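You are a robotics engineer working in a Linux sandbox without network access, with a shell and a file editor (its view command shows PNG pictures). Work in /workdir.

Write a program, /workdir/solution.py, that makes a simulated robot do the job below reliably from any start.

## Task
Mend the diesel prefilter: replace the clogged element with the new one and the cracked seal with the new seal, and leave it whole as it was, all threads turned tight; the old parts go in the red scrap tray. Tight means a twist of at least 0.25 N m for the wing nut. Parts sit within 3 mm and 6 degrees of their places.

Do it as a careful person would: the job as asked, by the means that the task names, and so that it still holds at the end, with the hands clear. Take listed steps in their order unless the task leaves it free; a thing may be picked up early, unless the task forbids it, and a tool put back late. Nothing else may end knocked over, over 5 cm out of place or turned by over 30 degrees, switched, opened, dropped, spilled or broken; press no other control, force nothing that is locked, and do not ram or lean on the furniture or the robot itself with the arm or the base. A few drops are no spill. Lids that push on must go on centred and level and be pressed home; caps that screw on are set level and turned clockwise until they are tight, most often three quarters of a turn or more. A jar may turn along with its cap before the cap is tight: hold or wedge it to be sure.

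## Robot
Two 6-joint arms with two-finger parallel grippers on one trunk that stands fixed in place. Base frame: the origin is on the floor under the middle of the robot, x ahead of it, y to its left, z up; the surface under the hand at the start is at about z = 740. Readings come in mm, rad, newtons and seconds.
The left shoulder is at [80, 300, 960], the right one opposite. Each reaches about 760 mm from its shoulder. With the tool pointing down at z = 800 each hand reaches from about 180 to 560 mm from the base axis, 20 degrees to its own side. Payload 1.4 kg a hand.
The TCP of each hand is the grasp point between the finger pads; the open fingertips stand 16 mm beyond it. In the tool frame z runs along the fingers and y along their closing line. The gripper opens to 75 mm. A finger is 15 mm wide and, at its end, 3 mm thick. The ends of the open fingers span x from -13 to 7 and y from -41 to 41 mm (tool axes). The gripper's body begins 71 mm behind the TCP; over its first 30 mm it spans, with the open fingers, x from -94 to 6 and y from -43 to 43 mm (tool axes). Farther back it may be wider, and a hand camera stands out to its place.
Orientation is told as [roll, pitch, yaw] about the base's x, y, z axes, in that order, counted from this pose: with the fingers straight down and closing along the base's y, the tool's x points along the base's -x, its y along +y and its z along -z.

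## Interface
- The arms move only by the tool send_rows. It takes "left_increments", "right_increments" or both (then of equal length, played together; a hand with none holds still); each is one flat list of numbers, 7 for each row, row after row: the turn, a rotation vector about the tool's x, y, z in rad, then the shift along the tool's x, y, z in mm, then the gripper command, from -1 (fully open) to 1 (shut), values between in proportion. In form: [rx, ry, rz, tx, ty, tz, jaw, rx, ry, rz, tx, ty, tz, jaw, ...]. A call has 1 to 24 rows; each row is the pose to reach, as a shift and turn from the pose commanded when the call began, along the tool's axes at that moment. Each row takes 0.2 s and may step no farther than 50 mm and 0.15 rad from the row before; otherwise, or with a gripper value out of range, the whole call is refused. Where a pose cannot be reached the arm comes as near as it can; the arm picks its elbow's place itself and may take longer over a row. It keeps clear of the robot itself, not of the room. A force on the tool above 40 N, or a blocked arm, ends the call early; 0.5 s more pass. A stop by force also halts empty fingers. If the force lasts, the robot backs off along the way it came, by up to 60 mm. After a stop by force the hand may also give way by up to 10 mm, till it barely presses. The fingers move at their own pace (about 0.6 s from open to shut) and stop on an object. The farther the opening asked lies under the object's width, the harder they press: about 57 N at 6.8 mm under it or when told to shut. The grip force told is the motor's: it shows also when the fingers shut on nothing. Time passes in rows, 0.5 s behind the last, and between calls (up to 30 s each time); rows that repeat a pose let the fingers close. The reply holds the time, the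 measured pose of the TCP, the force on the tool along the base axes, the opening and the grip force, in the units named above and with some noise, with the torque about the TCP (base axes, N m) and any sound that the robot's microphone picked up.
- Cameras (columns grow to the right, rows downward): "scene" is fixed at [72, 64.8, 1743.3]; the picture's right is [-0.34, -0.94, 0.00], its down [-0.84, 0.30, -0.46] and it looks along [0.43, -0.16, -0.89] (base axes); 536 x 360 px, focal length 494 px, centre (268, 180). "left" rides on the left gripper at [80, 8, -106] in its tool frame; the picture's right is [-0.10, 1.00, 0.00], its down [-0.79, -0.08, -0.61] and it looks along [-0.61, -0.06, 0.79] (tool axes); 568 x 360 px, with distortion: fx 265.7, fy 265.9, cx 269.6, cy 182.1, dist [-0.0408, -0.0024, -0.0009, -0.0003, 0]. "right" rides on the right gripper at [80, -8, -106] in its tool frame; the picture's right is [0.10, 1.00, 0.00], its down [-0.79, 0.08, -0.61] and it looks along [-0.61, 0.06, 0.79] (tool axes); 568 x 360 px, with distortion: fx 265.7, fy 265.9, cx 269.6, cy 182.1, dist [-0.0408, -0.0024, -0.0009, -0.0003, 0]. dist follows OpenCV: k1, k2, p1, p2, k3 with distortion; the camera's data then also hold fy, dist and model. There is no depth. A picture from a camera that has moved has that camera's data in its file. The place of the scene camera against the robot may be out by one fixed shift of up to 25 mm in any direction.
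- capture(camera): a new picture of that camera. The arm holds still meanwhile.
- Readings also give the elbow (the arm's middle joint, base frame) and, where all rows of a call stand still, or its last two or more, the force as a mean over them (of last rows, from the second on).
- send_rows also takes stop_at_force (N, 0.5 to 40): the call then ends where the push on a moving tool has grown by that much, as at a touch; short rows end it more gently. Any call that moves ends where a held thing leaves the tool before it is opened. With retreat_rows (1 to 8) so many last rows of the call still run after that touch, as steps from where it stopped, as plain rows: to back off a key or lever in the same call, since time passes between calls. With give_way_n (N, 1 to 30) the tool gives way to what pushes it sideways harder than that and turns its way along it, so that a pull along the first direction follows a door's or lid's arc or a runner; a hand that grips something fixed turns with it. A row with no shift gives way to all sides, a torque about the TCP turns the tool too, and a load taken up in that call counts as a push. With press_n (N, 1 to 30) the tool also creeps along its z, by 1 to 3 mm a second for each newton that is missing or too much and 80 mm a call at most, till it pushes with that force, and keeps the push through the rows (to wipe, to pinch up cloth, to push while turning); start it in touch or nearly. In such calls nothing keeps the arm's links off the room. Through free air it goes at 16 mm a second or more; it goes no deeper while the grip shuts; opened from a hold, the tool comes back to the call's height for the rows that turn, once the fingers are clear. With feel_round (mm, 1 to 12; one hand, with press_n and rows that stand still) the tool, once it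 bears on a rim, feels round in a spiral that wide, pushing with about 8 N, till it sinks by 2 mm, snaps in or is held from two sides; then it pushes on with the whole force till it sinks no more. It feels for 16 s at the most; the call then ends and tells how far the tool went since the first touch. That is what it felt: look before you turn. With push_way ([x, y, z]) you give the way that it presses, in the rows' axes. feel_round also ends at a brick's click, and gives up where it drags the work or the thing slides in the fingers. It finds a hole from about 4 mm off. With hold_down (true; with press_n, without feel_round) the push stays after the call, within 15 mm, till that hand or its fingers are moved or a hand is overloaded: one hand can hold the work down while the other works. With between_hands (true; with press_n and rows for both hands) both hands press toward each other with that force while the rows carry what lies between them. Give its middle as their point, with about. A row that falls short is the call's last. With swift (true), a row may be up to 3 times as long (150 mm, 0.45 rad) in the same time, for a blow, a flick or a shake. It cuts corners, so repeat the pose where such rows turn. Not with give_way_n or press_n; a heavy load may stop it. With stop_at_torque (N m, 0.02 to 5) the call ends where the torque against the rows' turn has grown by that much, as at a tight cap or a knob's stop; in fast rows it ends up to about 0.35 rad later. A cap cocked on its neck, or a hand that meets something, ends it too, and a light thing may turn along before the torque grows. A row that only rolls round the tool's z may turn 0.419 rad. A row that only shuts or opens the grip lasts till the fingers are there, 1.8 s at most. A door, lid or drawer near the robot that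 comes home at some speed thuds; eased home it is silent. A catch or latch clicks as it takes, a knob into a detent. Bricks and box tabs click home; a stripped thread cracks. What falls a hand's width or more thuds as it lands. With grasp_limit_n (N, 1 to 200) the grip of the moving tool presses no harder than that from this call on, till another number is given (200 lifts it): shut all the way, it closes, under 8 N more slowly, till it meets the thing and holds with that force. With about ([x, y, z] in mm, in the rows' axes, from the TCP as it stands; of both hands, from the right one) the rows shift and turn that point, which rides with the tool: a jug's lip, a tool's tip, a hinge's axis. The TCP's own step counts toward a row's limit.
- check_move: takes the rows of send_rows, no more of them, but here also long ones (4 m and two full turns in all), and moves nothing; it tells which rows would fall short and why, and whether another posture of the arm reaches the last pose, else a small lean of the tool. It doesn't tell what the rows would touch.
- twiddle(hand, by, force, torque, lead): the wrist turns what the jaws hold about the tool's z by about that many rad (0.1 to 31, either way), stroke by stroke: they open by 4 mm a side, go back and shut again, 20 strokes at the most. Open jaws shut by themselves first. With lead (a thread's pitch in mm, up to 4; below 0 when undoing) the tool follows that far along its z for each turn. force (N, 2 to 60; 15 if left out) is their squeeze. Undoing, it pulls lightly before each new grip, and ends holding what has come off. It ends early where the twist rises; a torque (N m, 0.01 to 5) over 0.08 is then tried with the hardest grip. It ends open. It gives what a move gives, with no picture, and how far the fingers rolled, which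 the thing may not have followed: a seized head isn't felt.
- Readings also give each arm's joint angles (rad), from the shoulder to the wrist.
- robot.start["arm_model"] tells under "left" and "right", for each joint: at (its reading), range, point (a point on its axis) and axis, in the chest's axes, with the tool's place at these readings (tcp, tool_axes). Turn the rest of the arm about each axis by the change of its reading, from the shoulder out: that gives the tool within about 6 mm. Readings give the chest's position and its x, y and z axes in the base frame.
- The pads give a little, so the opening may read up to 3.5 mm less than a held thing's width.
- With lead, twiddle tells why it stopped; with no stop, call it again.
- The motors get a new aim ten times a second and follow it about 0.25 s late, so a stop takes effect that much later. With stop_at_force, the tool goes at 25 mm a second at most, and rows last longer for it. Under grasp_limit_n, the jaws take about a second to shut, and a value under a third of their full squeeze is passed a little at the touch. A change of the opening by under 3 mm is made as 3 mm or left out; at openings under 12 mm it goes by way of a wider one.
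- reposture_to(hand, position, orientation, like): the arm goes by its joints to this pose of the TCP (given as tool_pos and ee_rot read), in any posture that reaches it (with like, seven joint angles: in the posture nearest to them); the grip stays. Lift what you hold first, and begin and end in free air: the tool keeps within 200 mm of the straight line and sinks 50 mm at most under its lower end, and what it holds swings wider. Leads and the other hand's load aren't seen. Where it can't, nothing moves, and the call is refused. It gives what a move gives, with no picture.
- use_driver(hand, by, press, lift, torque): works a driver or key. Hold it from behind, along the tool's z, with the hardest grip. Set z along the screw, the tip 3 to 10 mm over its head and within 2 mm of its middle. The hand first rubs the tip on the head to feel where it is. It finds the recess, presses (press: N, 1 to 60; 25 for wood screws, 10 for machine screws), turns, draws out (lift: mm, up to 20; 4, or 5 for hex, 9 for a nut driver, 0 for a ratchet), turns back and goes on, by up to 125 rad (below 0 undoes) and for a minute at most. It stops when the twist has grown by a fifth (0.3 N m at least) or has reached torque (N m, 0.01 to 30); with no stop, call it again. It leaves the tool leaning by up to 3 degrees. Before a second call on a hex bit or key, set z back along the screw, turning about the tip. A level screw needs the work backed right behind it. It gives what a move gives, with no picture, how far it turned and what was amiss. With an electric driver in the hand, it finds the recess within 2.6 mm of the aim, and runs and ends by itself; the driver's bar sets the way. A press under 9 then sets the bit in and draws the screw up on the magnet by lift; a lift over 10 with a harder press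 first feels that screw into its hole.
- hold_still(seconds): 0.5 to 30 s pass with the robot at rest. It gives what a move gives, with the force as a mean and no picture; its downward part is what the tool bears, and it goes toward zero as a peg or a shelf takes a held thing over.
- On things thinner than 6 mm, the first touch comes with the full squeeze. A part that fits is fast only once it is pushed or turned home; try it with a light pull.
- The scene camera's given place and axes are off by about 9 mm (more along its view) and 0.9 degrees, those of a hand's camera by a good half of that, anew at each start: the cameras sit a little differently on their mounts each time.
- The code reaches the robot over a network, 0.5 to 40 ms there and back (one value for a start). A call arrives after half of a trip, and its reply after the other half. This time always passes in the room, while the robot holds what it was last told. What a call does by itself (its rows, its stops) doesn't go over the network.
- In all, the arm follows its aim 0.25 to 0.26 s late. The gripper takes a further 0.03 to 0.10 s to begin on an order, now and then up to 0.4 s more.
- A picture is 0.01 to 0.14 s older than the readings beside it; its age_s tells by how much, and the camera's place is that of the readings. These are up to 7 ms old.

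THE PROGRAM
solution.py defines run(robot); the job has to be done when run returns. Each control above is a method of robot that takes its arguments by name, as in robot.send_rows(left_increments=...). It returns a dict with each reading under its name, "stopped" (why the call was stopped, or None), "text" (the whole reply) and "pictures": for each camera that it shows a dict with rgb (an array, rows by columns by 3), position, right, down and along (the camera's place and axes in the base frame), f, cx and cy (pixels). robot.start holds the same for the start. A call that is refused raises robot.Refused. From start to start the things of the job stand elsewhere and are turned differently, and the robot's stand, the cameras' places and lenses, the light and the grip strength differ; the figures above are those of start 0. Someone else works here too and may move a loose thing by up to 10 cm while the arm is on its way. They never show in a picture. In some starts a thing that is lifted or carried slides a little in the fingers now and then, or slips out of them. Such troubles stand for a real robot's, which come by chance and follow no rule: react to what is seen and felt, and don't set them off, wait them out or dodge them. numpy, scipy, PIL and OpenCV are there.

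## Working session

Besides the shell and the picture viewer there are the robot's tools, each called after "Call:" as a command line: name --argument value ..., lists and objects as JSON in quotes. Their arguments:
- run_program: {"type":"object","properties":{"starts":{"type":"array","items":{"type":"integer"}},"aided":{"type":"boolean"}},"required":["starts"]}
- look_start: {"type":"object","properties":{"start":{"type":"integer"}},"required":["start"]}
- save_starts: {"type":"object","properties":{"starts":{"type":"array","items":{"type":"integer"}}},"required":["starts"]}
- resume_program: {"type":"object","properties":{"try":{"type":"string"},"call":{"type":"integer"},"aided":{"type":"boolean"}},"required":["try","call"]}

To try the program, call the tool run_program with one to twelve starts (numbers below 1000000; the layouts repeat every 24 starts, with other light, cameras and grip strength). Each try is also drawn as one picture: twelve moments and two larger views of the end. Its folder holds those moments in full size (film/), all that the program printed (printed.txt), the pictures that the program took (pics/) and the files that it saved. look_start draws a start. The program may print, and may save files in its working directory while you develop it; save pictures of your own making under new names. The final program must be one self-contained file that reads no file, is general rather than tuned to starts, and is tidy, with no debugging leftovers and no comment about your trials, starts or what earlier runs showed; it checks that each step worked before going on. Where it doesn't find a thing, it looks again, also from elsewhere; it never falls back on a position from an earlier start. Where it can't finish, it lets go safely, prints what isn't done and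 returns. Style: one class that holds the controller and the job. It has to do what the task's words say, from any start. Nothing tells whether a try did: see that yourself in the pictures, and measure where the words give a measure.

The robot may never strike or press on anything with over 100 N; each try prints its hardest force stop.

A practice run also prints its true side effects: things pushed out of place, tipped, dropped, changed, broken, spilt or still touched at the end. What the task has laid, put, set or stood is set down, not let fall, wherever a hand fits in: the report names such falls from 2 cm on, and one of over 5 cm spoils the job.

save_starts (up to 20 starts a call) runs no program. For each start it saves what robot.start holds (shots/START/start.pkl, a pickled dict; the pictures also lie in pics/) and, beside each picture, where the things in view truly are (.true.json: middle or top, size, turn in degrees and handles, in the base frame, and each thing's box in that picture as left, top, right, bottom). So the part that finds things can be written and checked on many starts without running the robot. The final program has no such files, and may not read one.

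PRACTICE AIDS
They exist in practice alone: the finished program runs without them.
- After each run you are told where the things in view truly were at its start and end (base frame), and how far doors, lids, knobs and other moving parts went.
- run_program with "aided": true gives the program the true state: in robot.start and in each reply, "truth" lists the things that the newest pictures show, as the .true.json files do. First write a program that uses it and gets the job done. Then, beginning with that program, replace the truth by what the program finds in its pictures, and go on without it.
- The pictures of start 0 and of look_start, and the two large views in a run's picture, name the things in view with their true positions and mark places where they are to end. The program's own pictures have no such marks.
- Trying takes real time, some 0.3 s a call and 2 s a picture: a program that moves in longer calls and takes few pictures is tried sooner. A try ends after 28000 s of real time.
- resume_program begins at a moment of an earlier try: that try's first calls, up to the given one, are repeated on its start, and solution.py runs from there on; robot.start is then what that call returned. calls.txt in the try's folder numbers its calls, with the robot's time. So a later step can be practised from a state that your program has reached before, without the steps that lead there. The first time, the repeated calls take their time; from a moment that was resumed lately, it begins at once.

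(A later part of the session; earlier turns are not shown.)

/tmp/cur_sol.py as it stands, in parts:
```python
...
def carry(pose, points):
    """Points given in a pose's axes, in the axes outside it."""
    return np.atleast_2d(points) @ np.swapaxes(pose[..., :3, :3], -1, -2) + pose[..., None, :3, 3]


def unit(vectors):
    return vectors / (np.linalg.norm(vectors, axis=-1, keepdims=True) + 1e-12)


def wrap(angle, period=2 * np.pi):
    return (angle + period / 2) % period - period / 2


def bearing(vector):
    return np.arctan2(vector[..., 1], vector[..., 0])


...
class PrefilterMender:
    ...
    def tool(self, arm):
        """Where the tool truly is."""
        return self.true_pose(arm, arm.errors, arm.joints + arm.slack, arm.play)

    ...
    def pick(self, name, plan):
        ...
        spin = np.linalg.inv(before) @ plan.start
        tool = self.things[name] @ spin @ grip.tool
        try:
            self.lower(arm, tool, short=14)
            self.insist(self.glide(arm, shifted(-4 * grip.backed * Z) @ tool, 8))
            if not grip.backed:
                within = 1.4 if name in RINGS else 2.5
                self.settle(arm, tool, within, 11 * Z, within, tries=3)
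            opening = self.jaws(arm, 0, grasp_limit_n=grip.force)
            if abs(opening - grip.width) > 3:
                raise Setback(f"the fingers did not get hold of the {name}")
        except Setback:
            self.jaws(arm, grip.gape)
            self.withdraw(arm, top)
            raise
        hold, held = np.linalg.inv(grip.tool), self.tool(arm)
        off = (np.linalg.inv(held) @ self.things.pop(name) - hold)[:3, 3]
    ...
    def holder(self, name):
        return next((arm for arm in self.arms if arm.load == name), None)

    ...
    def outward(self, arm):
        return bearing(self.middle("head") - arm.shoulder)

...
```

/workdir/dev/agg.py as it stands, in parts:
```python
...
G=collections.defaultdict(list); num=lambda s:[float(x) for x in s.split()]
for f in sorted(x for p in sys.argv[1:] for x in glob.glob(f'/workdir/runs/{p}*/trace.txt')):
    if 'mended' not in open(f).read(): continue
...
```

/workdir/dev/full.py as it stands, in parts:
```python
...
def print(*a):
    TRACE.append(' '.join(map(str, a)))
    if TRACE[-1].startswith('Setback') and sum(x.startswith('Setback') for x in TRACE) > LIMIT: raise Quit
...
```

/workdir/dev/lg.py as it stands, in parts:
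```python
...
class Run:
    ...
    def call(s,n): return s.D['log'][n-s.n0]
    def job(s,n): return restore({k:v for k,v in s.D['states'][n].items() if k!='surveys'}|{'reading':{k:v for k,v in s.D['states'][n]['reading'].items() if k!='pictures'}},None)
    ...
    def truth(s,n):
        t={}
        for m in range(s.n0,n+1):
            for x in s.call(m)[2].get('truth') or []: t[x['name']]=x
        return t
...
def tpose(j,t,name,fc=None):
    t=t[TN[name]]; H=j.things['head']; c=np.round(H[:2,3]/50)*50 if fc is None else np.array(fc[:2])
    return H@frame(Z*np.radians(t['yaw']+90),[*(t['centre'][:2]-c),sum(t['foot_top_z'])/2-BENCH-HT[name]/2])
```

Call:
run_program --starts '[189,192,193,195,203,206,215,216]' --aided true

```text
start 189: the program ran to its end; ended at 1013 s after 657 calls; force stops 0; side effects: pf seal old is still touched; picture: runs/060_start189/film.png
truly, at the start (base frame, mm): new seal middle [323.0, -180.0, 755.0], turned -51.0 degrees; new element middle [521.0, -103.0, 770.0], turned -171.0 degrees; element collar middle [450.0, -50.0, 872.0], turned -90.0 degrees; filter bowl middle [450.0, -50.0, 842.0], turned -90.0 degrees; wing nut middle [450.0, -50.0, 899.0], turned -90.0 degrees; clogged element middle [450.0, -50.0, 833.0], turned -90.0 degrees; cracked seal middle [450.0, -50.0, 793.0], turned -90.0 degrees; scrap top [450.0, 220.0, 744.0], turned -90.0 degrees; red scrap tray middle [450.0, 220.0, 755.0], turned -90.0 degrees; seal rest middle [323.0, -180.0, 746.0], turned -51.0 degrees; leaflet middle [673.0, -9.0, 873.0], turned -87.0 degrees
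truly, at the end (base frame, mm): new seal middle [323.0, -180.0, 755.0], turned -51.0 degrees; new element middle [521.0, -103.0, 770.0], turned -171.0 degrees; element collar middle [287.0, 21.0, 749.0], turned -31.0 degrees; filter bowl middle [459.0, -259.0, 786.0], turned 27.0 degrees; wing nut middle [298.0, -55.0, 752.0], turned -2.0 degrees; clogged element middle [450.0, 266.0, 774.0], turned -17.0 degrees; cracked seal middle [451.0, -50.0, 914.0], turned -44.0 degrees; scrap top [450.0, 220.0, 744.0], turned -90.0 degrees; seal rest middle [323.0, -180.0, 746.0], turned -51.0 degrees; leaflet middle [673.0, -9.0, 873.0], turned -87.0 degrees; red scrap tray middle [450.0, 220.0, 755.0], turned -90.0 degrees
B62:7>14/7.6 C63:5>5/7.8 A63:3>slipped out  B62:6>slipped out  C62:6>slipped out  A63:1>5/7.8 B62:4>slipped out  C63:3>6/7.8 A64:2>3/7.6
t=1013 Setback: something is in the hand's way | Setback: something is in the hand's way | Setback: something is in the hand's way | Setback: something is in the hand's way | Setback: something is in the hand's way

start 192: the program ran to its end; ended at 901 s after 594 calls; force stops 0; side effects: none; picture: runs/060_start192/film.png
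truly, at the start (base frame, mm): new seal middle [472.0, -271.0, 755.0], turned -96.0 degrees; new element middle [381.0, -235.0, 770.0], turned 101.0 degrees; element collar middle [500.0, -150.0, 872.0], turned -90.0 degrees; filter bowl middle [500.0, -150.0, 842.0], turned -90.0 degrees; wing nut middle [500.0, -150.0, 899.0], turned -90.0 degrees; clogged element middle [500.0, -150.0, 833.0], turned -90.0 degrees; cracked seal middle [500.0, -150.0, 793.0], turned -90.0 degrees; scrap top [500.0, 120.0, 744.0], turned -90.0 degrees; seal rest middle [472.0, -271.0, 746.0], turned -96.0 degrees; red scrap tray middle [500.0, 120.0, 755.0], turned -90.0 degrees; leaflet middle [735.0, -116.0, 873.0], turned -79.0 degrees
truly, at the end (base frame, mm): new seal middle [472.0, -271.0, 755.0], turned -96.0 degrees; new element middle [381.0, -235.0, 770.0], turned 101.0 degrees; element collar middle [424.0, -347.0, 749.0], turned -93.0 degrees; filter bowl middle [309.0, -3.0, 786.0], turned 86.0 degrees; wing nut middle [345.0, -140.0, 752.0], turned -123.0 degrees; clogged element middle [488.0, 70.0, 774.0], turned -63.0 degrees; cracked seal middle [502.0, -150.0, 802.0], turned -56.0 degrees; scrap top [500.0, 120.0, 744.0], turned -90.0 degrees; seal rest middle [472.0, -271.0, 746.0], turned -96.0 degrees; leaflet middle [735.0, -116.0, 873.0], turned -79.0 degrees; red scrap tray middle [500.0, 120.0, 755.0], turned -90.0 degrees
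B61:1>slipped out  C63:3>slipped out  A64:1>4/7.5 B64:2>2/7.5 C63:6>10/7.8 A62:10>15/7.5 B63:3>2/7.5 C64:1>3/7.5 A62:7>slipped out 
t=901 Setback: no hand can get at the old seal

start 193: the program ran to its end; ended at 957 s after 617 calls; force stops 0; side effects: pf seal old is still touched; picture: runs/060_start193/film.png
truly, at the start (base frame, mm): new seal middle [419.0, -300.0, 755.0], turned -125.0 degrees; new element middle [442.0, -158.0, 770.0], turned 75.0 degrees; filter bowl middle [400.0, -50.0, 842.0], turned -90.0 degrees; wing nut middle [400.0, -50.0, 899.0], turned -90.0 degrees; clogged element middle [400.0, -50.0, 833.0], turned -90.0 degrees; cracked seal middle [400.0, -50.0, 793.0], turned -90.0 degrees; scrap top [400.0, 220.0, 744.0], turned -90.0 degrees; seal rest middle [419.0, -300.0, 746.0], turned -125.0 degrees; red scrap tray middle [400.0, 220.0, 755.0], turned -90.0 degrees; leaflet middle [666.0, -55.0, 873.0], turned -91.0 degrees
truly, at the end (base frame, mm): new seal middle [419.0, -300.0, 755.0], turned -125.0 degrees; new element middle [442.0, -158.0, 770.0], turned 75.0 degrees; element collar middle [284.0, -226.0, 749.0], turned -64.0 degrees; filter bowl middle [234.0, -88.0, 786.0], turned 71.0 degrees; wing nut middle [358.0, -233.0, 752.0], turned -48.0 degrees; clogged element middle [406.0, 269.0, 774.0], turned -18.0 degrees; cracked seal middle [401.0, -49.0, 916.0], turned -107.0 degrees; scrap top [400.0, 220.0, 744.0], turned -90.0 degrees; seal rest middle [419.0, -300.0, 746.0], turned -125.0 degrees; leaflet middle [666.0, -55.0, 873.0], turned -91.0 degrees; red scrap tray middle [400.0, 220.0, 755.0], turned -90.0 degrees
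B62:5>15/7.8 C62:6>slipped out  A62:6>slipped out  B62:1>6/7.4 C63:3>5/8.2 A63:3>13/7.8 B62:8>16/7.4 C63:2>2/7.4 A64:1>6/8.2
t=956 Setback: something is in the hand's way | Setback: something is in the hand's way | Setback: something is in the hand's way | Setback: something is in the hand's way | Setback: something is in the hand's way

start 195: the program ran to its end; ended at 1030 s after 633 calls; force stops 0; side effects: pf seal old was dropped, not set down; picture: runs/060_start195/film.png
truly, at the start (base frame, mm): new seal middle [270.0, -262.0, 755.0], turned -112.0 degrees; new element middle [286.0, -176.0, 770.0], turned 70.0 degrees; element collar middle [400.0, -100.0, 872.0], turned -90.0 degrees; filter bowl middle [400.0, -100.0, 842.0], turned -90.0 degrees; wing nut middle [400.0, -100.0, 899.0], turned -90.0 degrees; clogged element middle [400.0, -100.0, 833.0], turned -90.0 degrees; cracked seal middle [400.0, -100.0, 793.0], turned -90.0 degrees; scrap top [400.0, 170.0, 744.0], turned -90.0 degrees; red scrap tray middle [400.0, 170.0, 755.0], turned -90.0 degrees; seal rest middle [270.0, -262.0, 746.0], turned -112.0 degrees; leaflet middle [652.0, -167.0, 873.0], turned -74.0 degrees
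truly, at the end (base frame, mm): new seal middle [270.0, -262.0, 755.0], turned -112.0 degrees; new element middle [286.0, -176.0, 770.0], turned 70.0 degrees; element collar middle [478.0, -287.0, 749.0], turned -85.0 degrees; filter bowl middle [383.0, -414.0, 786.0], turned -130.0 degrees; wing nut middle [386.0, -281.0, 752.0], turned -24.0 degrees; clogged element middle [382.0, 126.0, 774.0], turned -69.0 degrees; cracked seal middle [409.0, -105.0, 799.0], turned -74.0 degrees; scrap top [400.0, 170.0, 744.0], turned -90.0 degrees; red scrap tray middle [400.0, 170.0, 755.0], turned -90.0 degrees; seal rest middle [270.0, -262.0, 746.0], turned -112.0 degrees
B63:1>slipped out  C62:6>11/7.8 A63:2>47/5.3
t=1030 Setback: the old seal has slipped out of the fingers | Setback: the old seal is nowhere to be seen | Setback: the old seal is nowhere to be seen | Setback: the old seal is nowhere to be seen | Setback: the old seal is nowhere to be seen | Setback: the old seal is nowhere to be seen | Setback: the old seal is nowhere to be seen | Setback: the old seal is nowhere to be seen | Traceback (most recent

start 203: the program ran to its end; ended at 693 s after 448 calls; force stops 0; side effects: none; picture: runs/060_start203/film.png
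truly, at the start (base frame, mm): new seal middle [490.0, -374.0, 755.0], turned -72.0 degrees; new element middle [406.0, -264.0, 770.0], turned -155.0 degrees; filter bowl middle [500.0, -150.0, 842.0], turned -90.0 degrees; wing nut middle [500.0, -150.0, 899.0], turned -90.0 degrees; clogged element middle [500.0, -150.0, 833.0], turned -90.0 degrees; cracked seal middle [500.0, -150.0, 793.0], turned -90.0 degrees; scrap top [500.0, 120.0, 744.0], turned -90.0 degrees; seal rest middle [490.0, -374.0, 746.0], turned -72.0 degrees; red scrap tray middle [500.0, 120.0, 755.0], turned -90.0 degrees; leaflet middle [708.0, -65.0, 873.0], turned -99.0 degrees
truly, at the end (base frame, mm): new seal middle [490.0, -374.0, 755.0], turned -72.0 degrees; new element middle [406.0, -264.0, 770.0], turned -155.0 degrees; element collar middle [305.0, -233.0, 749.0], turned 103.0 degrees; filter bowl middle [300.0, -7.0, 786.0], turned 102.0 degrees; wing nut middle [337.0, -145.0, 752.0], turned -122.0 degrees; clogged element middle [490.0, 78.0, 774.0], turned -63.0 degrees; cracked seal middle [510.0, -147.0, 799.0], turned -158.0 degrees; scrap top [500.0, 120.0, 744.0], turned -90.0 degrees; leaflet middle [708.0, -65.0, 873.0], turned -99.0 degrees; seal rest middle [490.0, -374.0, 746.0], turned -72.0 degrees; red scrap tray middle [500.0, 120.0, 755.0], turned -90.0 degrees
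B62:5>7/7.6 C63:3>3/7.6 A62:6>slipped out  B63:7>slipped out  C63:5>slipped out 
t=693 Setback: no hand can get at the old seal | Setback: no hand can get at the old seal | Setback: no hand can get at the old seal | Setback: no hand can get at the old seal | Setback: no hand can get at the old seal | Setback: no hand can get at the old seal | Setback: no hand can get at the old seal | Setback: no hand can get at the old seal | Setback: no hand can get at the old seal

start 206: the program ran to its end; ended at 933 s after 621 calls; force stops 0; side effects: pf seal old is still touched; picture: runs/060_start206/film.png
truly, at the start (base frame, mm): new seal middle [273.0, -70.0, 755.0], turned -122.0 degrees; new element middle [521.0, 61.0, 770.0], turned -180.0 degrees; element collar middle [450.0, 50.0, 872.0], turned -90.0 degrees; filter bowl middle [450.0, 50.0, 842.0], turned -90.0 degrees; wing nut middle [450.0, 50.0, 899.0], turned -90.0 degrees; clogged element middle [450.0, 50.0, 833.0], turned -90.0 degrees; cracked seal middle [450.0, 50.0, 793.0], turned -90.0 degrees; scrap top [450.0, 320.0, 744.0], turned -90.0 degrees; red scrap tray middle [450.0, 320.0, 755.0], turned -90.0 degrees; seal rest middle [273.0, -70.0, 746.0], turned -122.0 degrees; leaflet middle [720.0, 34.0, 873.0], turned -109.0 degrees
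truly, at the end (base frame, mm): new seal middle [273.0, -70.0, 755.0], turned -122.0 degrees; new element middle [521.0, 61.0, 770.0], turned -180.0 degrees; filter bowl middle [281.0, 172.0, 786.0], turned 121.0 degrees; wing nut middle [296.0, 54.0, 752.0], turned 166.0 degrees; clogged element middle [452.0, 366.0, 774.0], turned 172.0 degrees; cracked seal middle [452.0, 50.0, 916.0], turned 15.0 degrees; scrap top [450.0, 320.0, 744.0], turned -90.0 degrees; seal rest middle [273.0, -70.0, 746.0], turned -122.0 degrees; leaflet middle [720.0, 34.0, 873.0], turned -109.0 degrees; red scrap tray middle [450.0, 320.0, 755.0], turned -90.0 degrees
B63:1>4/7.8 C63:3>4/7.8 A62:6>slipped out  B64:1>2/8.1 C62:5>16/7.4 A64:2>slipped out  B63:3>19/7.4 C63:3>3/7.8 A63:2>4/7.8
t=933 Setback: something is in the hand's way

start 215: the program ran to its end; ended at 849 s after 553 calls; force stops 0; side effects: none; picture: runs/060_start215/film.png
truly, at the start (base frame, mm): new seal middle [434.0, -236.0, 755.0], turned -71.0 degrees; new element middle [529.0, -236.0, 770.0], turned 93.0 degrees; filter bowl middle [400.0, -50.0, 842.0], turned -90.0 degrees; wing nut middle [400.0, -50.0, 899.0], turned -90.0 degrees; clogged element middle [400.0, -50.0, 833.0], turned -90.0 degrees; cracked seal middle [400.0, -50.0, 793.0], turned -90.0 degrees; scrap top [400.0, 220.0, 744.0], turned -90.0 degrees; seal rest middle [434.0, -236.0, 746.0], turned -71.0 degrees; red scrap tray middle [400.0, 220.0, 755.0], turned -90.0 degrees; leaflet middle [697.0, -74.0, 873.0], turned -100.0 degrees
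truly, at the end (base frame, mm): new seal middle [434.0, -236.0, 755.0], turned -71.0 degrees; new element middle [529.0, -236.0, 770.0], turned 93.0 degrees; element collar middle [261.0, 102.0, 749.0], turned -45.0 degrees; filter bowl middle [354.0, -363.0, 786.0], turned 15.0 degrees; wing nut middle [338.0, -231.0, 752.0], turned -149.0 degrees; clogged element middle [404.0, 266.0, 774.0], turned 165.0 degrees; cracked seal middle [410.0, -50.0, 799.0], turned -36.0 degrees; scrap top [400.0, 220.0, 744.0], turned -90.0 degrees; seal rest middle [434.0, -236.0, 746.0], turned -71.0 degrees; red scrap tray middle [400.0, 220.0, 755.0], turned -90.0 degrees; leaflet middle [697.0, -74.0, 873.0], turned -100.0 degrees
B62:5>6/7.7 C62:6>12/7.7 A62:16>25/8.4 B62:5>slipped out  C63:3>3/7.7 A63:6>8/7.7 B62:5>5/7.7 C61:1>7/7.7 A62:6>slipped out 
t=849

start 216: the program ran to its end; ended at 456 s after 287 calls; force stops 0; side effects: pf seal old is still touched; picture: runs/060_start216/film.png
truly, at the start (base frame, mm): new seal middle [472.0, -271.0, 755.0], turned -96.0 degrees; new element middle [381.0, -235.0, 770.0], turned 101.0 degrees; element collar middle [500.0, -150.0, 872.0], turned -90.0 degrees; filter bowl middle [500.0, -150.0, 842.0], turned -90.0 degrees; wing nut middle [500.0, -150.0, 899.0], turned -90.0 degrees; clogged element middle [500.0, -150.0, 833.0], turned -90.0 degrees; cracked seal middle [500.0, -150.0, 793.0], turned -90.0 degrees; scrap top [500.0, 120.0, 744.0], turned -90.0 degrees; seal rest middle [472.0, -271.0, 746.0], turned -96.0 degrees; red scrap tray middle [500.0, 120.0, 755.0], turned -90.0 degrees; leaflet middle [735.0, -116.0, 873.0], turned -79.0 degrees
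truly, at the end (base frame, mm): new seal middle [472.0, -271.0, 755.0], turned -96.0 degrees; new element middle [381.0, -235.0, 770.0], turned 101.0 degrees; element collar middle [429.0, -346.0, 749.0], turned -91.0 degrees; filter bowl middle [313.0, -2.0, 786.0], turned 89.0 degrees; wing nut middle [342.0, -134.0, 752.0], turned 0.0 degrees; clogged element middle [486.0, 70.0, 774.0], turned 58.0 degrees; cracked seal middle [495.0, -149.0, 889.0], turned -110.0 degrees; scrap top [500.0, 120.0, 744.0], turned -90.0 degrees; seal rest middle [472.0, -271.0, 746.0], turned -96.0 degrees; leaflet middle [735.0, -116.0, 873.0], turned -79.0 degrees; red scrap tray middle [500.0, 120.0, 755.0], turned -90.0 degrees
B64:1>4/7.8
t=456 Setback: a hand's camera does not find the filter | Setback: the old seal cannot be put down as it is held | Setback: the old seal cannot be put down as it is held | Setback: the old seal cannot be put down as it is held | Setback: the old seal cannot be put down as it is held | Setback: the old seal cannot be put down as it is held | Setback: the old seal cannot be put down as it is held | Setbac
```

```bash
cd /workdir/dev; cat > p4.py <<'E'
# old seal picks on the stud
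from lg import *
rows=[]
for d in sorted(sum([glob.glob(f'/workdir/runs/{p}') for p in sys.argv[1:]],[])):
    R=Run(d.split('/')[-1]); fc=np.r_[R.truth(R.n0)['filter bowl']['centre'][:2],740]
    for n in range(R.n0+1,R.D['n']):
        name,k,o=R.call(n)
        if k.get('grasp_limit_n')!=25: continue
        S=R.D['states'][n]; a=[a for a in S['arms'] if a.load=='old seal']
        if not a: continue
        j=R.job(n); a=j.holder('old seal'); T=j.tool(a); tip=carry(T,11*Z)[0]-j.things['head'][:3,3]; out=unit(tip*(1,1,0))
        t=[R.truth(m)['cracked seal'] for m in (n-1,n,n+1)]
        if t[0]['tilt']>11 or np.hypot(*tip[:2])>40: continue
        e=R.job(n-1).things['old seal']
        rows.append((t[1]['foot_top_z'][0]-740,f"{d[-12:-9]}_{d[-3:]}/{n} {a.name[0]} dir {np.degrees(bearing(out)):4.0f} rel {np.degrees(wrap(bearing(out)-j.outward(a))):4.0f} out {(t[1]['centre']-fc)@out:4.1f} ft {np.subtract(t[0]['foot_top_z'],740)}{np.subtract(t[1]['foot_top_z'],740)} tilt {[x['tilt'] for x in t]} {'SLIP' if R.call(n+1)[2]['stopped'] else ''}"))
for r in sorted(rows): print(r[1])
E
python3 p4.py '060_*'
```

```text
060_192/471 r dir  168 rel  152 out -1.7 ft [53. 71.][50. 74.] tilt [10, 13, 15] 
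060_189/471 r dir -130 rel -163 out -0.6 ft [56. 68.][51. 71.] tilt [6, 11, 39] SLIP
060_193/222 r dir -114 rel -147 out -1.7 ft [56. 68.][52. 72.] tilt [5, 10, 15] 
060_189/227 r dir -139 rel -172 out -0.8 ft [54. 70.][53. 70.] tilt [7, 10, 14] 
060_189/409 r dir -106 rel -139 out -1.2 ft [56. 68.][53. 70.] tilt [6, 11, 34] SLIP
060_193/260 r dir -170 rel  157 out -0.8 ft [54. 69.][53. 71.] tilt [6, 9, 39] SLIP
060_193/314 r dir -147 rel -180 out -1.7 ft [56. 69.][53. 71.] tilt [6, 9, 35] SLIP
060_195/256 l dir   73 rel  122 out -1.0 ft [54. 69.][53. 70.] tilt [6, 8, 11] 
060_203/313 r dir -155 rel -173 out -0.9 ft [55. 69.][53. 70.] tilt [6, 9, 39] SLIP
060_206/304 l dir  156 rel -170 out -1.7 ft [55. 69.][53. 70.] tilt [6, 11, 31] SLIP
060_215/552 r dir  175 rel  145 out -1.0 ft [55. 69.][53. 69.] tilt [6, 9, 38] SLIP
060_189/559 r dir -125 rel -158 out -0.6 ft [57. 67.][54. 70.] tilt [4, 9, 39] SLIP
060_192/593 r dir -176 rel  168 out  0.0 ft [54. 70.][54. 69.] tilt [7, 8, 11] SLIP
060_193/533 r dir -171 rel  156 out  0.2 ft [54. 70.][54. 70.] tilt [8, 8, 16] 
060_203/432 r dir -161 rel -179 out -0.6 ft [56. 69.][54. 71.] tilt [5, 8, 39] SLIP
060_206/412 l dir  164 rel -163 out -1.0 ft [55. 68.][54. 70.] tilt [5, 8, 16] 
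060_215/226 r dir  156 rel  126 out -0.9 ft [56. 68.][54. 69.] tilt [4, 6, 6] 
060_215/263 r dir -120 rel -150 out -1.4 ft [56. 69.][54. 70.] tilt [6, 7, 12] 
060_215/515 r dir  -88 rel -118 out -1.0 ft [57. 65.][55. 67.] tilt [1, 5, 7] 
060_189/308 r dir -130 rel -163 out -0.6 ft [58. 68.][56. 69.] tilt [3, 5, 33] SLIP
060_192/238 l dir  140 rel -174 out -1.4 ft [58. 65.][56. 67.] tilt [1, 4, 21] SLIP
060_203/235 r dir  171 rel  153 out -1.1 ft [56. 69.][56. 69.] tilt [5, 6, 7] 
060_203/382 l dir  125 rel  169 out -0.8 ft [56. 71.][56. 69.] tilt [7, 6, 32] SLIP
060_215/346 r dir  171 rel  141 out  0.0 ft [56. 69.][56. 68.] tilt [5, 6, 32] SLIP
060_189/268 r dir -136 rel -169 out -0.7 ft [56. 70.][57. 69.] tilt [5, 5, 5] 
060_192/433 r dir -163 rel -179 out -1.0 ft [55. 70.][57. 69.] tilt [6, 5, 10] 
060_193/616 r dir -110 rel -143 out -0.3 ft [60. 67.][57. 70.] tilt [1, 5, 6] 
060_195/224 l dir  114 rel  164 out -1.3 ft [59. 66.][57. 68.] tilt [1, 3, 22] SLIP
060_195/304 l dir  159 rel -151 out  0.0 ft [59. 68.][57. 68.] tilt [2, 4, 47] 
060_215/438 r dir -159 rel  171 out -0.9 ft [56. 70.][57. 69.] tilt [6, 5, 8] 
060_189/524 r dir -135 rel -167 out -0.7 ft [59. 67.][58. 69.] tilt [1, 4, 5] 
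060_189/616 r dir -124 rel -157 out -1.4 ft [59. 68.][58. 69.] tilt [3, 3, 6] 
060_192/297 l dir  130 rel  176 out -0.8 ft [58. 68.][58. 69.] tilt [3, 4, 39] SLIP
060_193/420 r dir -167 rel  160 out -1.0 ft [59. 66.][58. 67.] tilt [1, 3, 6] 
060_193/457 r dir -161 rel  166 out -0.3 ft [59. 68.][58. 70.] tilt [3, 4, 5] 
060_193/494 r dir -143 rel -176 out -0.6 ft [59. 68.][58. 69.] tilt [3, 4, 13] 
060_206/221 l dir  158 rel -168 out -1.3 ft [59. 66.][58. 68.] tilt [1, 3, 4] 
060_206/262 l dir  175 rel -151 out -1.0 ft [59. 68.][58. 68.] tilt [3, 3, 4] 
060_206/459 l dir  167 rel -160 out -1.0 ft [60. 69.][58. 70.] tilt [2, 5, 39] SLIP
060_206/529 l dir -140 rel -106 out -0.8 ft [59. 68.][58. 69.] tilt [3, 4, 19] 
060_206/620 l dir  173 rel -154 out -1.0 ft [58. 67.][58. 67.] tilt [2, 3, 4] 
060_215/473 r dir  175 rel  145 out  0.0 ft [56. 69.][58. 67.] tilt [5, 3, 5] 
060_216/252 l dir  141 rel -173 out -2.0 ft [60. 67.][58. 69.] tilt [1, 4, 4] 
060_189/656 r dir -127 rel -159 out -1.4 ft [59. 68.][59. 69.] tilt [2, 3, 3] 
060_192/510 r dir -180 rel  164 out  0.0 ft [59. 68.][59. 67.] tilt [3, 1, 2] 
060_192/551 l dir  147 rel -167 out -0.5 ft [61. 67.][59. 68.] tilt [1, 3, 3] 
060_193/575 r dir -177 rel  150 out  0.0 ft [59. 68.][59. 67.] tilt [2, 2, 2] 
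060_203/270 r dir -178 rel  164 out -0.0 ft [58. 69.][59. 67.] tilt [3, 3, 3] 
060_206/577 l dir  176 rel -150 out  0.0 ft [58. 69.][59. 68.] tilt [3, 2, 3] 
060_215/399 r dir  -98 rel -128 out -1.1 ft [58. 68.][59. 68.] tilt [3, 3, 3] 
060_192/359 r dir  178 rel  162 out  0.0 ft [60. 67.][60. 67.] tilt [1, 1, 4] 
060_192/398 r dir  161 rel  145 out  0.3 ft [60. 68.][60. 68.] tilt [2, 2, 2] 
060_206/366 l dir  180 rel -146 out -1.0 ft [60. 68.][60. 69.] tilt [1, 2, 2] 
```

```bash
cd /workdir && wc -l src/*.py && cat src/27_grips.py && cat src/70_job.py
```

```text
    94 src/10_head.py
   138 src/20_shapes.py
   238 src/25_parts.py
    87 src/27_grips.py
   268 src/30_class.py
   279 src/40_vision.py
   241 src/45_find.py
   236 src/50_plan.py
   191 src/60_handle.py
   303 src/70_job.py
     4 src/90_run.py
  2079 total


# ---------------------------------------------------------------- the grips

@dataclass
class Grip:
    """A way to hold a part: the tool's pose in the part's axes, and how the fingers are set.

    In a backed grip the fingertips ride on what the part lies on. A makeshift grip only serves
    to stand a fallen part up, or to bring it to where there is more room.
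    """

    tool: np.ndarray
    gape: float
    width: float
    force: float
    cost: float = 0.0
    backed: bool = False
    makeshift: bool = False


def across(height, pad, tilts, *fingers, heading=0.0, makeshift=False, backed=False):
    """Grips across a part, with a point of the pads on its axis at this height."""
    return [Grip(tool_pose(height * Z, heading, tilt) @ shifted(np.negative(pad)), *fingers,
                 0 if makeshift else 8 * abs(tilt + 0.3), backed, makeshift) for tilt in tilts]


def by_the_ends(length, depth):
    """Grips on the two ends of a part that lies on its side."""
    return [Grip(shifted(length / 2 * Z) @ turned(Y, -np.pi / 2) @ tool_pose(-depth * Z, heading),
                 min(length + 20, OPEN), length, 20, makeshift=True)
            for heading in (np.pi / 2, -np.pi / 2)]


def by_the_wall():
    """Grips on a ring's wall: leaning outward, or upright where the ring is backed from below."""
    wall = shifted([-SEAL_RADIUS, 0, 3])
    grips = []
    for heading in (np.pi / 2, -np.pi / 2):
        for tilt, cost in ((0, 0), (-0.3, 1), (0.25, 2), (-0.5, 3)):
            leaning = wall @ turned(Y, -0.65) @ tool_pose([0, 0, 0], heading, tilt) @ shifted([1, 0, -11])
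            grips.append(Grip(leaning, 17, 7.5, 25, cost))
        for tilt in (-0.38, -0.48):
            upright = wall @ tool_pose([0, 0, 0], heading, tilt) @ shifted([3.5, 0, -14])
            grips.append(Grip(upright, 18, 6.3, 25, 3, backed=True))
    return grips


BEAM_FRONT, BEAM_TOP, MAST, OTHER_ARM = 150.0, 865.0, 80.0, 285.0
NUT_GAPE, NUT_SPAN, NUT_PINCH, NUT_SQUEEZE = 57, 44.8, 41, 38
STROKE = np.pi + 0.015  # half a turn, and the wrist's lost motion
CLASP = tool_pose(3 * Z, 0, -0.3) @ shifted(-7 * Z)
SPINS = np.arange(24) * np.pi / 12
TILTS = (-0.3, -0.1, 0.1, 0.3, 0.55, 0.8)
SIDE_TILTS = (0.9, 1.05, 1.2, 1.35, 1.57, 1.9, -0.6, -0.8, -1.05, -1.3, -1.57, -1.9)
ELEMENT_GRIPS = (across(46, (-2, 0, 5), TILTS, 60, 39.5, 20) + by_the_ends(60, -5)
                 + across(46, (-2, 0, 5), SIDE_TILTS, 60, 39.5, 20, makeshift=True))
GRIPS = {
    "nut": (across(16.5, (-2, 0, 5), TILTS, 58, NUT_SPAN, 30) + by_the_ends(14, -10)
            + across(16.5, (-3, 0, 7.5), SIDE_TILTS, 58, 44.2, 20, makeshift=True, backed=True)
            + across(8, (-1, 0, 11), TILTS, 40, 17.3, 20, heading=np.pi / 2, makeshift=True)),
    "bowl": (across(72, (-2, 0, 5), TILTS, OPEN, 54.6, 25)
             + across(72, (-2, 0, 5), SIDE_TILTS, OPEN, 54.6, 25, makeshift=True)
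             + across(45, (-2, 0, 5), (1.3, -1.3), OPEN, 54.6, 25, makeshift=True)
             + across(22, (-2, 0, 5), (1.8, -1.8), OPEN, 54.6, 25, makeshift=True)),
    "collar": (across(13, (-1, 0, 11), TILTS, 45, 22.8, 20)
               + across(13, (-1, 0, 11), (1.3, 1.42, 1.57), 45, 22.8, 20, makeshift=True)
               + across(1.5, (-1, 0, 10), (1.9, -1.9, 2.55, 2.8), 50, 33, 15, makeshift=True)),
    "old element": ELEMENT_GRIPS,
    "new element": ELEMENT_GRIPS,
    "old seal": by_the_wall(),
    "new seal": by_the_wall(),
}
# On the way down the stud: at which heights of its foot a part meets a narrow spot, and with
# which of its own heights; then the height at which it is let go.
GATES = {
    "new seal": ([(66, 0)], 63.5),
    "new element": ([(STUD_TOP, 0)], SEATS["new element"]),
    "collar": ([(STUD_TOP, 0)], SEATS["collar"]),
    "bowl": ([(125, 0), (75, 86)], SEATS["bowl"]),
    "nut": ([(STUD_TOP, 0)], NUT_FREE),
}


class Setback(Exception):
    """A step did not work out and has to be done again."""


    # ------------------------------------------------------------ the job

    def fit_arms(self):
        """The arms that are calibrated well enough to work with."""
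        return [arm for arm in self.arms if len(arm.sightings) >= 5]

    def find_filter(self, arm):
        """Look over the bench from high up until the filter's head is in view."""
        for x, y, heading, tilt in ((280, 180, -0.6, 0.2), (300, 250, 0.1, 0.2), (280, 100, -0.9, 0.35)):
            place = [x, arm.side * y, BENCH + 320] - 10 * self.whim(3)
            self.travel(arm, tool_pose(place, arm.side * heading, tilt), OPEN)
            self.jaws(arm, OPEN, 1)
            view = self.look(arm)
            self.sight_fingers(view)
            fit = self.best(self.search(view, "head"))
            if fit and fit.count > 80:
                if "head" not in self.things:
                    self.things["head"] = frame(bearing(fit.pose[:3, 0]) * Z, [*fit.pose[:2, 3], BENCH])
                    self.things.update({name: self.seat(name) for name in SEATS if "new" not in name})
                if self.sight_head(view, ("head", "bowl"), fit.pose):
                    return view
        return None

    def calibrate_on_filter(self, arm):
        """Look at the filter from several sides, to learn this arm's errors."""
        head, views = self.things["head"][:3, 3], []
        leans, nearer = np.r_[np.arange(0, 0.6, 0.1), [0.6] * 6], np.r_[[0] * 6, range(0, 150, 25)]
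        drawn_in = frame(np.outer(leans, -Y), np.outer(nearer, -X)) @ shifted(np.outer(60 * leans, Z))
        for heading, tilt, back, up in ((0, 0.4, 50, 180), (0, 0.75, 100, 130), (1, 0.35, 30, 150),
                                        (1.6, 0, -10, 130), (0, 0.15, 0, 130), (-1, 0.35, 30, 150),
                                        (-1.6, 0, -10, 130)):
            poses = (frame(bearing(head - arm.shoulder) * Z, head + 80 * Z) @ drawn_in
                     @ turned(Z, heading) @ tool_pose([-back, 0, up], 0, tilt))
            usable = np.isfinite(self.strain(arm, poses[:, None], OPEN, margin=15))
            if usable.any():
                self.travel(arm, poses[usable.argmax()])
                self.jaws(arm, OPEN, 1)
                views.append(self.look(arm))
                self.sight_fingers(views[-1])
                self.sight_head(views[-1], ("head", "bowl"))
        return views

    def survey(self):
        """Find the filter, calibrate both arms on it, and find the other things."""
        for arm in self.arms[::-1]:
            view = arm not in self.fit_arms() and self.find_filter(arm)
            if view:
                views = [view] + self.calibrate_on_filter(arm)
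                if arm in self.fit_arms():
                    self.surveys += views[:2]
        if len(self.fit_arms()) < (2 if self.setbacks < 4 else 1):
            raise Setback("a hand's camera does not find the filter")
        self.last_seen = self.middle("head")
        self.spot(self.surveys, "leaflet")
        for name in ("tray", "new element", "new seal"):
            if not self.spot(self.surveys, name):
                self.locate(name)

    def sight_nut(self, arm):
        """Look down on the nut on the stud. Returns the heading across its wings, and its height."""
        head = self.things["head"][:3, 3]
        for side in (0, 0.9, -0.9):
            above = tool_pose(head + 208 * Z, self.outward(arm) + side, 0.3)
            self.travel(arm, self.within_reach(arm, above), OPEN)
            if self.measure_on_stud(self.look_round(arm), "nut") and self.arrived("nut", "stud"):
                nut = self.things["nut"]
                return bearing(nut[:3, 0]), np.clip(nut[2, 3] - BENCH, SEATS["nut"], NUT_FREE)
        raise Setback("the nut is not on the stud")

    def outward(self, arm):
        return bearing(self.middle("head") - arm.shoulder)

    def on_nut(self, arm, heading, foot):
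        """The tool's pose with the tips of the nut's wings between the pads."""
        tool = tool_pose(self.things["head"][:3, 3] + (foot + 20.5) * Z, heading, 0.2)
        return self.within_reach(arm, tool) @ shifted(3 * X)

    def straddle_nut(self, arm, heading, foot):
        self.travel(arm, self.on_nut(arm, heading, foot + 32), NUT_GAPE)
        self.insist(self.glide(arm, self.on_nut(arm, heading, foot), 10))
        self.settle(arm, self.on_nut(arm, heading, foot), 0.7)

    def swing(self, arm, start, end, foot, rows, **options):
        """Turn the tool about the stud. Returns why it was stopped, or None."""
        headings = np.linspace(start, end, rows + 1)[1:]
        return self.send(arm, self.solve(arm, self.on_nut(arm, headings, foot))[0], **options)

    def regrip_nut(self, arm, start, end, foot, width):
        """Let go of the nut, swing back and take its tips again. Returns whether they are held."""
        headings = np.r_[start, np.linspace(start, end, 10), end, end, end]
        stopped = self.send(arm, self.solve(arm, self.on_nut(arm, headings, foot))[0],
                            [NUT_GAPE] * 12 + [width] * 2, swift=True)
        return not stopped and self.holds_nut(arm)

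    def holds_nut(self, arm):
        return abs(self.opening(arm) - NUT_SPAN) < 1.8

    def leave_nut(self, arm):
        self.jaws(arm, NUT_GAPE)
        self.glide(arm, self.within_reach(arm, shifted(34 * Z) @ self.tool(arm)))

    def take_off_nut(self):
        """Undo the nut, looking at it afresh every few strokes, and put it aside."""
        arm = self.nearest_arm(self.middle("head"))
        if self.setbacks and not self.holder("nut"):
            self.locate("nut")
        for _ in range(8):
            if self.holder("nut") or not self.arrived("nut", "stud"):
                return self.transfer("nut", "bench")
            self.unscrew(arm, *self.sight_nut(arm))
        raise Setback("the nut does not come off")

    def unscrew(self, arm, heading, foot):
        """Give the nut a few half turns, and keep hold of it if it lifts off the stud."""
        end = self.outward(arm) + np.pi / 2
        turn = (end - heading - 0.25) % np.pi + 0.25
        self.straddle_nut(arm, end - turn, foot)
        self.jaws(arm, NUT_SQUEEZE, grasp_limit_n=200)
        for stroke, turn in enumerate([turn] + 4 * [STROKE]):
            if stroke and not self.regrip_nut(arm, end, end - turn, foot, NUT_SQUEEZE):
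                break
            if self.swing(arm, end - turn, end, foot, 12 if stroke else 20, swift=True):
                break
            foot = min(foot + PITCH * turn / (2 * np.pi), NUT_FREE)
            hold = np.linalg.inv(self.tool(arm)) @ frame(end * Z, self.things["head"][:3, 3] + foot * Z)
            if foot > NUT_FREE - 0.8 and self.lifts_off(arm):
                del self.things["nut"]
                arm.load, arm.grip, arm.hold = "nut", GRIPS["nut"][0], hold
                return
        self.leave_nut(arm)

    def lifts_off(self, arm):
        """Pull lightly at the nut, and farther if it follows. Returns whether it has come off."""
        held, goal = self.tool(arm), self.goal_tool(arm)
        for pull, rise in ((12, 2.5), (26, 7)):
            self.glide(arm, self.within_reach(arm, shifted(pull * Z) @ goal), 6)
            if (self.tool(arm) - held)[2, 3] < rise:
                self.glide(arm, goal)
                return False
        return self.holds_nut(arm)

    def screw_on(self):
        """Put the nut on the stud, run it down in half turns and tighten it."""
        self.transfer("nut", "stud")
        arm, snug = self.nearest_arm(self.middle("head")), False
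        end = self.outward(arm) - np.pi / 2
        for _ in range(9):
            heading, foot = self.sight_nut(arm)
            turn = (heading - end - 0.25) % np.pi + 0.25
            self.straddle_nut(arm, end + turn, foot)
            if snug and self.tighten(arm, end + turn, foot):
                return
            snug = not snug and self.run_down(arm, end + turn, end, foot)
        raise Setback("the nut does not get tight")

    def run_down(self, arm, start, end, foot):
        """Give the nut a few half turns, pressing at first. Returns whether it has met the bowl."""
        self.jaws(arm, NUT_PINCH, grasp_limit_n=200)
        stopped = self.swing(arm, start, end, foot - 6 * (foot > NUT_FREE - 2), 24, stop_at_torque=0.15)
        for _ in range(4):
            foot = max(foot - PITCH / 2, SEATS["nut"])
            if stopped or not self.regrip_nut(arm, end, end + STROKE, foot, NUT_PINCH):
                break
            stopped = self.swing(arm, end + STROKE, end, foot, 23, stop_at_torque=0.15)
        self.leave_nut(arm)
        return bool(stopped)

    def tighten(self, arm, heading, foot):
        """Twist the nut home. Returns whether it took the torque and has stayed there."""
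        self.jaws(arm, NUT_SQUEEZE, grasp_limit_n=200)
        torque = float(np.clip(0.0095 * self.read(arm, "finger_force"), 0.38, 0.5))
        stopped = self.swing(arm, heading, heading - 0.55, foot, 22, stop_at_torque=torque) or ""
        reached = bearing(self.tool(arm)[:3, 1]) - np.pi / 2
        self.leave_nut(arm)
        heading, foot = self.sight_nut(arm)
        return "torque" in stopped and wrap(heading - reached, np.pi) < 0.15 and foot < SEATS["nut"] + 3

    def clasping(self, name, side):
        """Two ways up from a grip across a seal: as it lies, and level in its seat. None if no room."""
        arm, seat, ring = self.nearest_arm(self.middle("head")), self.seat(name), self.things[name]
        ring = frame(unit(np.cross(Z, ring[:3, 2])) * lean(ring), ring[:3, 3])
        places = np.array([ring, shifted(seat[:3, 3])]) @ turned(Z, SPINS)[:, None]
        ways = self.way_out(places, places @ CLASP)
        cost = self.strain(arm, ways.reshape(len(SPINS), -1, 4, 4), OPEN, [name])
        cost += 3 * wrap(SPINS - self.outward(arm) - 1.3 * side) ** 2
        return ways[cost.argmin()] if np.isfinite(cost.min()) else None

    def clasp_seal(self, name, side):
        """Come down round the stud and grip a seal across, where the stud keeps it round.

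        Returns the arm and its way up from the pose that holds the seal level in its seat.
        """
        arm, ways = self.nearest_arm(self.middle("head")), self.clasping(name, side)
        if ways is None:
            raise Setback(f"the hand has no room round the {name}")
        way, level = ways
        self.travel(arm, way[-1], OPEN)
        self.settle(arm, way[-1], 3, height=8)
        self.lower(arm, way[0], short=14)
        self.insist(self.glide(arm, way[0], 8))
        self.settle(arm, way[0], 1, height=2.5, tries=3)
        if abs(self.jaws(arm, 0, grasp_limit_n=200) - 56) > 3:
            self.unclasp(arm, way)
            raise Setback(f"the fingers did not get hold of the {name}")
        return arm, level

    def unclasp(self, arm, way):
        self.jaws(arm, OPEN)
        self.glide(arm, way[-1], 20)

    def seated(self, name, within):
        """Whether a seal, as last seen, lies in its seat all round."""
        off = carry(np.linalg.inv(self.seat(name)) @ self.things[name], circle(SEAL_RADIUS, 0, 8))
        return self.on_stud(name) and off[:, 2].max() < within

    def unseat_old_seal(self):
        """Pull the old seal out of its seat, and leave it lying loosely on the spigot."""
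        if self.setbacks:
            self.locate("old seal")
        for side in (1, -1, 1):
            if not self.seated("old seal", 8):
                return
            arm, way = self.clasp_seal("old seal", side)
            for pull in (28, 45, 62, 80):
                self.glide(arm, shifted(pull * Z) @ way[0], 12)
                if (self.tool(arm) - way[0])[2, 3] > max(pull / 2, 16):
                    break
            self.settle(arm, shifted(14.5 * Z) @ way[0], 0.8, 7 * Z, 1.5)
            self.unclasp(arm, way)
            self.locate("old seal")
        raise Setback("the old seal is still in its seat")

    def fit_new_seal(self):
        """Lay the new seal on the spigot, level it and push it home, from both sides."""
        self.transfer("new seal", "stud")
        for attempt, side in enumerate((1, -1, 1, -1)):
            arm, way = self.clasp_seal("new seal", side)
            rise = (self.things["new seal"] - self.seat("new seal"))[2, 3]
            self.glide(arm, shifted((rise + 3 * (rise > 7)) * Z) @ way[0], 8)
            self.send(arm, self.paced(arm, self.bearing_down(arm, way[0], 30 + 2 * attempt), 8))
            self.jaws(arm, 0, 3)
            self.send(arm, self.paced(arm, self.bearing_down(arm, way[0], 1), 20))
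            self.unclasp(arm, way)
            self.locate("new seal")
            if self.seated("new seal", 4) and attempt:
                return
        raise Setback("the new seal is not home in its seat")

    def check_scrap(self):
        for name in ("old element", "old seal"):
            self.transfer(name, "tray")

    def clear_away(self):
        """Put down whatever is still held, and take both hands away."""
        for arm in self.arms:
            if arm.load:
                self.transfer(arm.load, "bench")
        for arm in self.arms:
            self.go_home(arm)

    def bail_out(self):
        """Where no move can be planned: lower the load until it touches, let go of it and rise."""
        for arm in self.arms:
            tool = self.tool(arm)
            if arm.load:
                lowest = carry(tool @ arm.hold, SHAPES[arm.load].shell)[:, 2].min()
                self.glide(arm, shifted((BENCH - lowest) * Z) @ tool, 5, stop_at_force=12)
                arm.load = None
            self.jaws(arm, OPEN)
            rise = max(BENCH + STUD_TOP + 50 - tool[2, 3], 0)
            self.glide(arm, self.within_reach(arm, shifted(rise * Z) @ tool), 12)

    def persist(self, action, *arguments):
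        """Do a step, anew after each setback. Returns whether it got done."""
        for self.setbacks in range(8):
            try:
                action(*arguments)
                return True
            except (Setback, self.robot.Refused, np.linalg.LinAlgError) as trouble:
                print(f"Setback: {trouble}")
        return False

    def mend(self):
        steps = [
            ("find the filter and the new parts", self.survey),
            ("take off the wing nut", self.take_off_nut),
            ("take off the bowl", self.transfer, "bowl", "bench"),
            ("take off the collar", self.transfer, "collar", "bench"),
            ("put the clogged element in the tray", self.transfer, "old element", "tray"),
            ("pull off the cracked seal", self.unseat_old_seal),
            ("put the cracked seal in the tray", self.transfer, "old seal", "tray"),
            ("fit the new seal", self.fit_new_seal),
            ("fit the new element", self.transfer, "new element", "stud"),
            ("put the collar back", self.transfer, "collar", "stud"),
            ("put the bowl back", self.transfer, "bowl", "stud"),
            ("screw the wing nut tight", self.screw_on),
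            ("make sure that the old parts are still in the tray", self.check_scrap)]
        while steps and self.persist(*steps[0][1:]):
            del steps[0]
        if not self.persist(self.clear_away):
            self.persist(self.bail_out)
        print("Not done: " + "; ".join(what for what, *_ in steps) if steps else "The filter is mended.")
```

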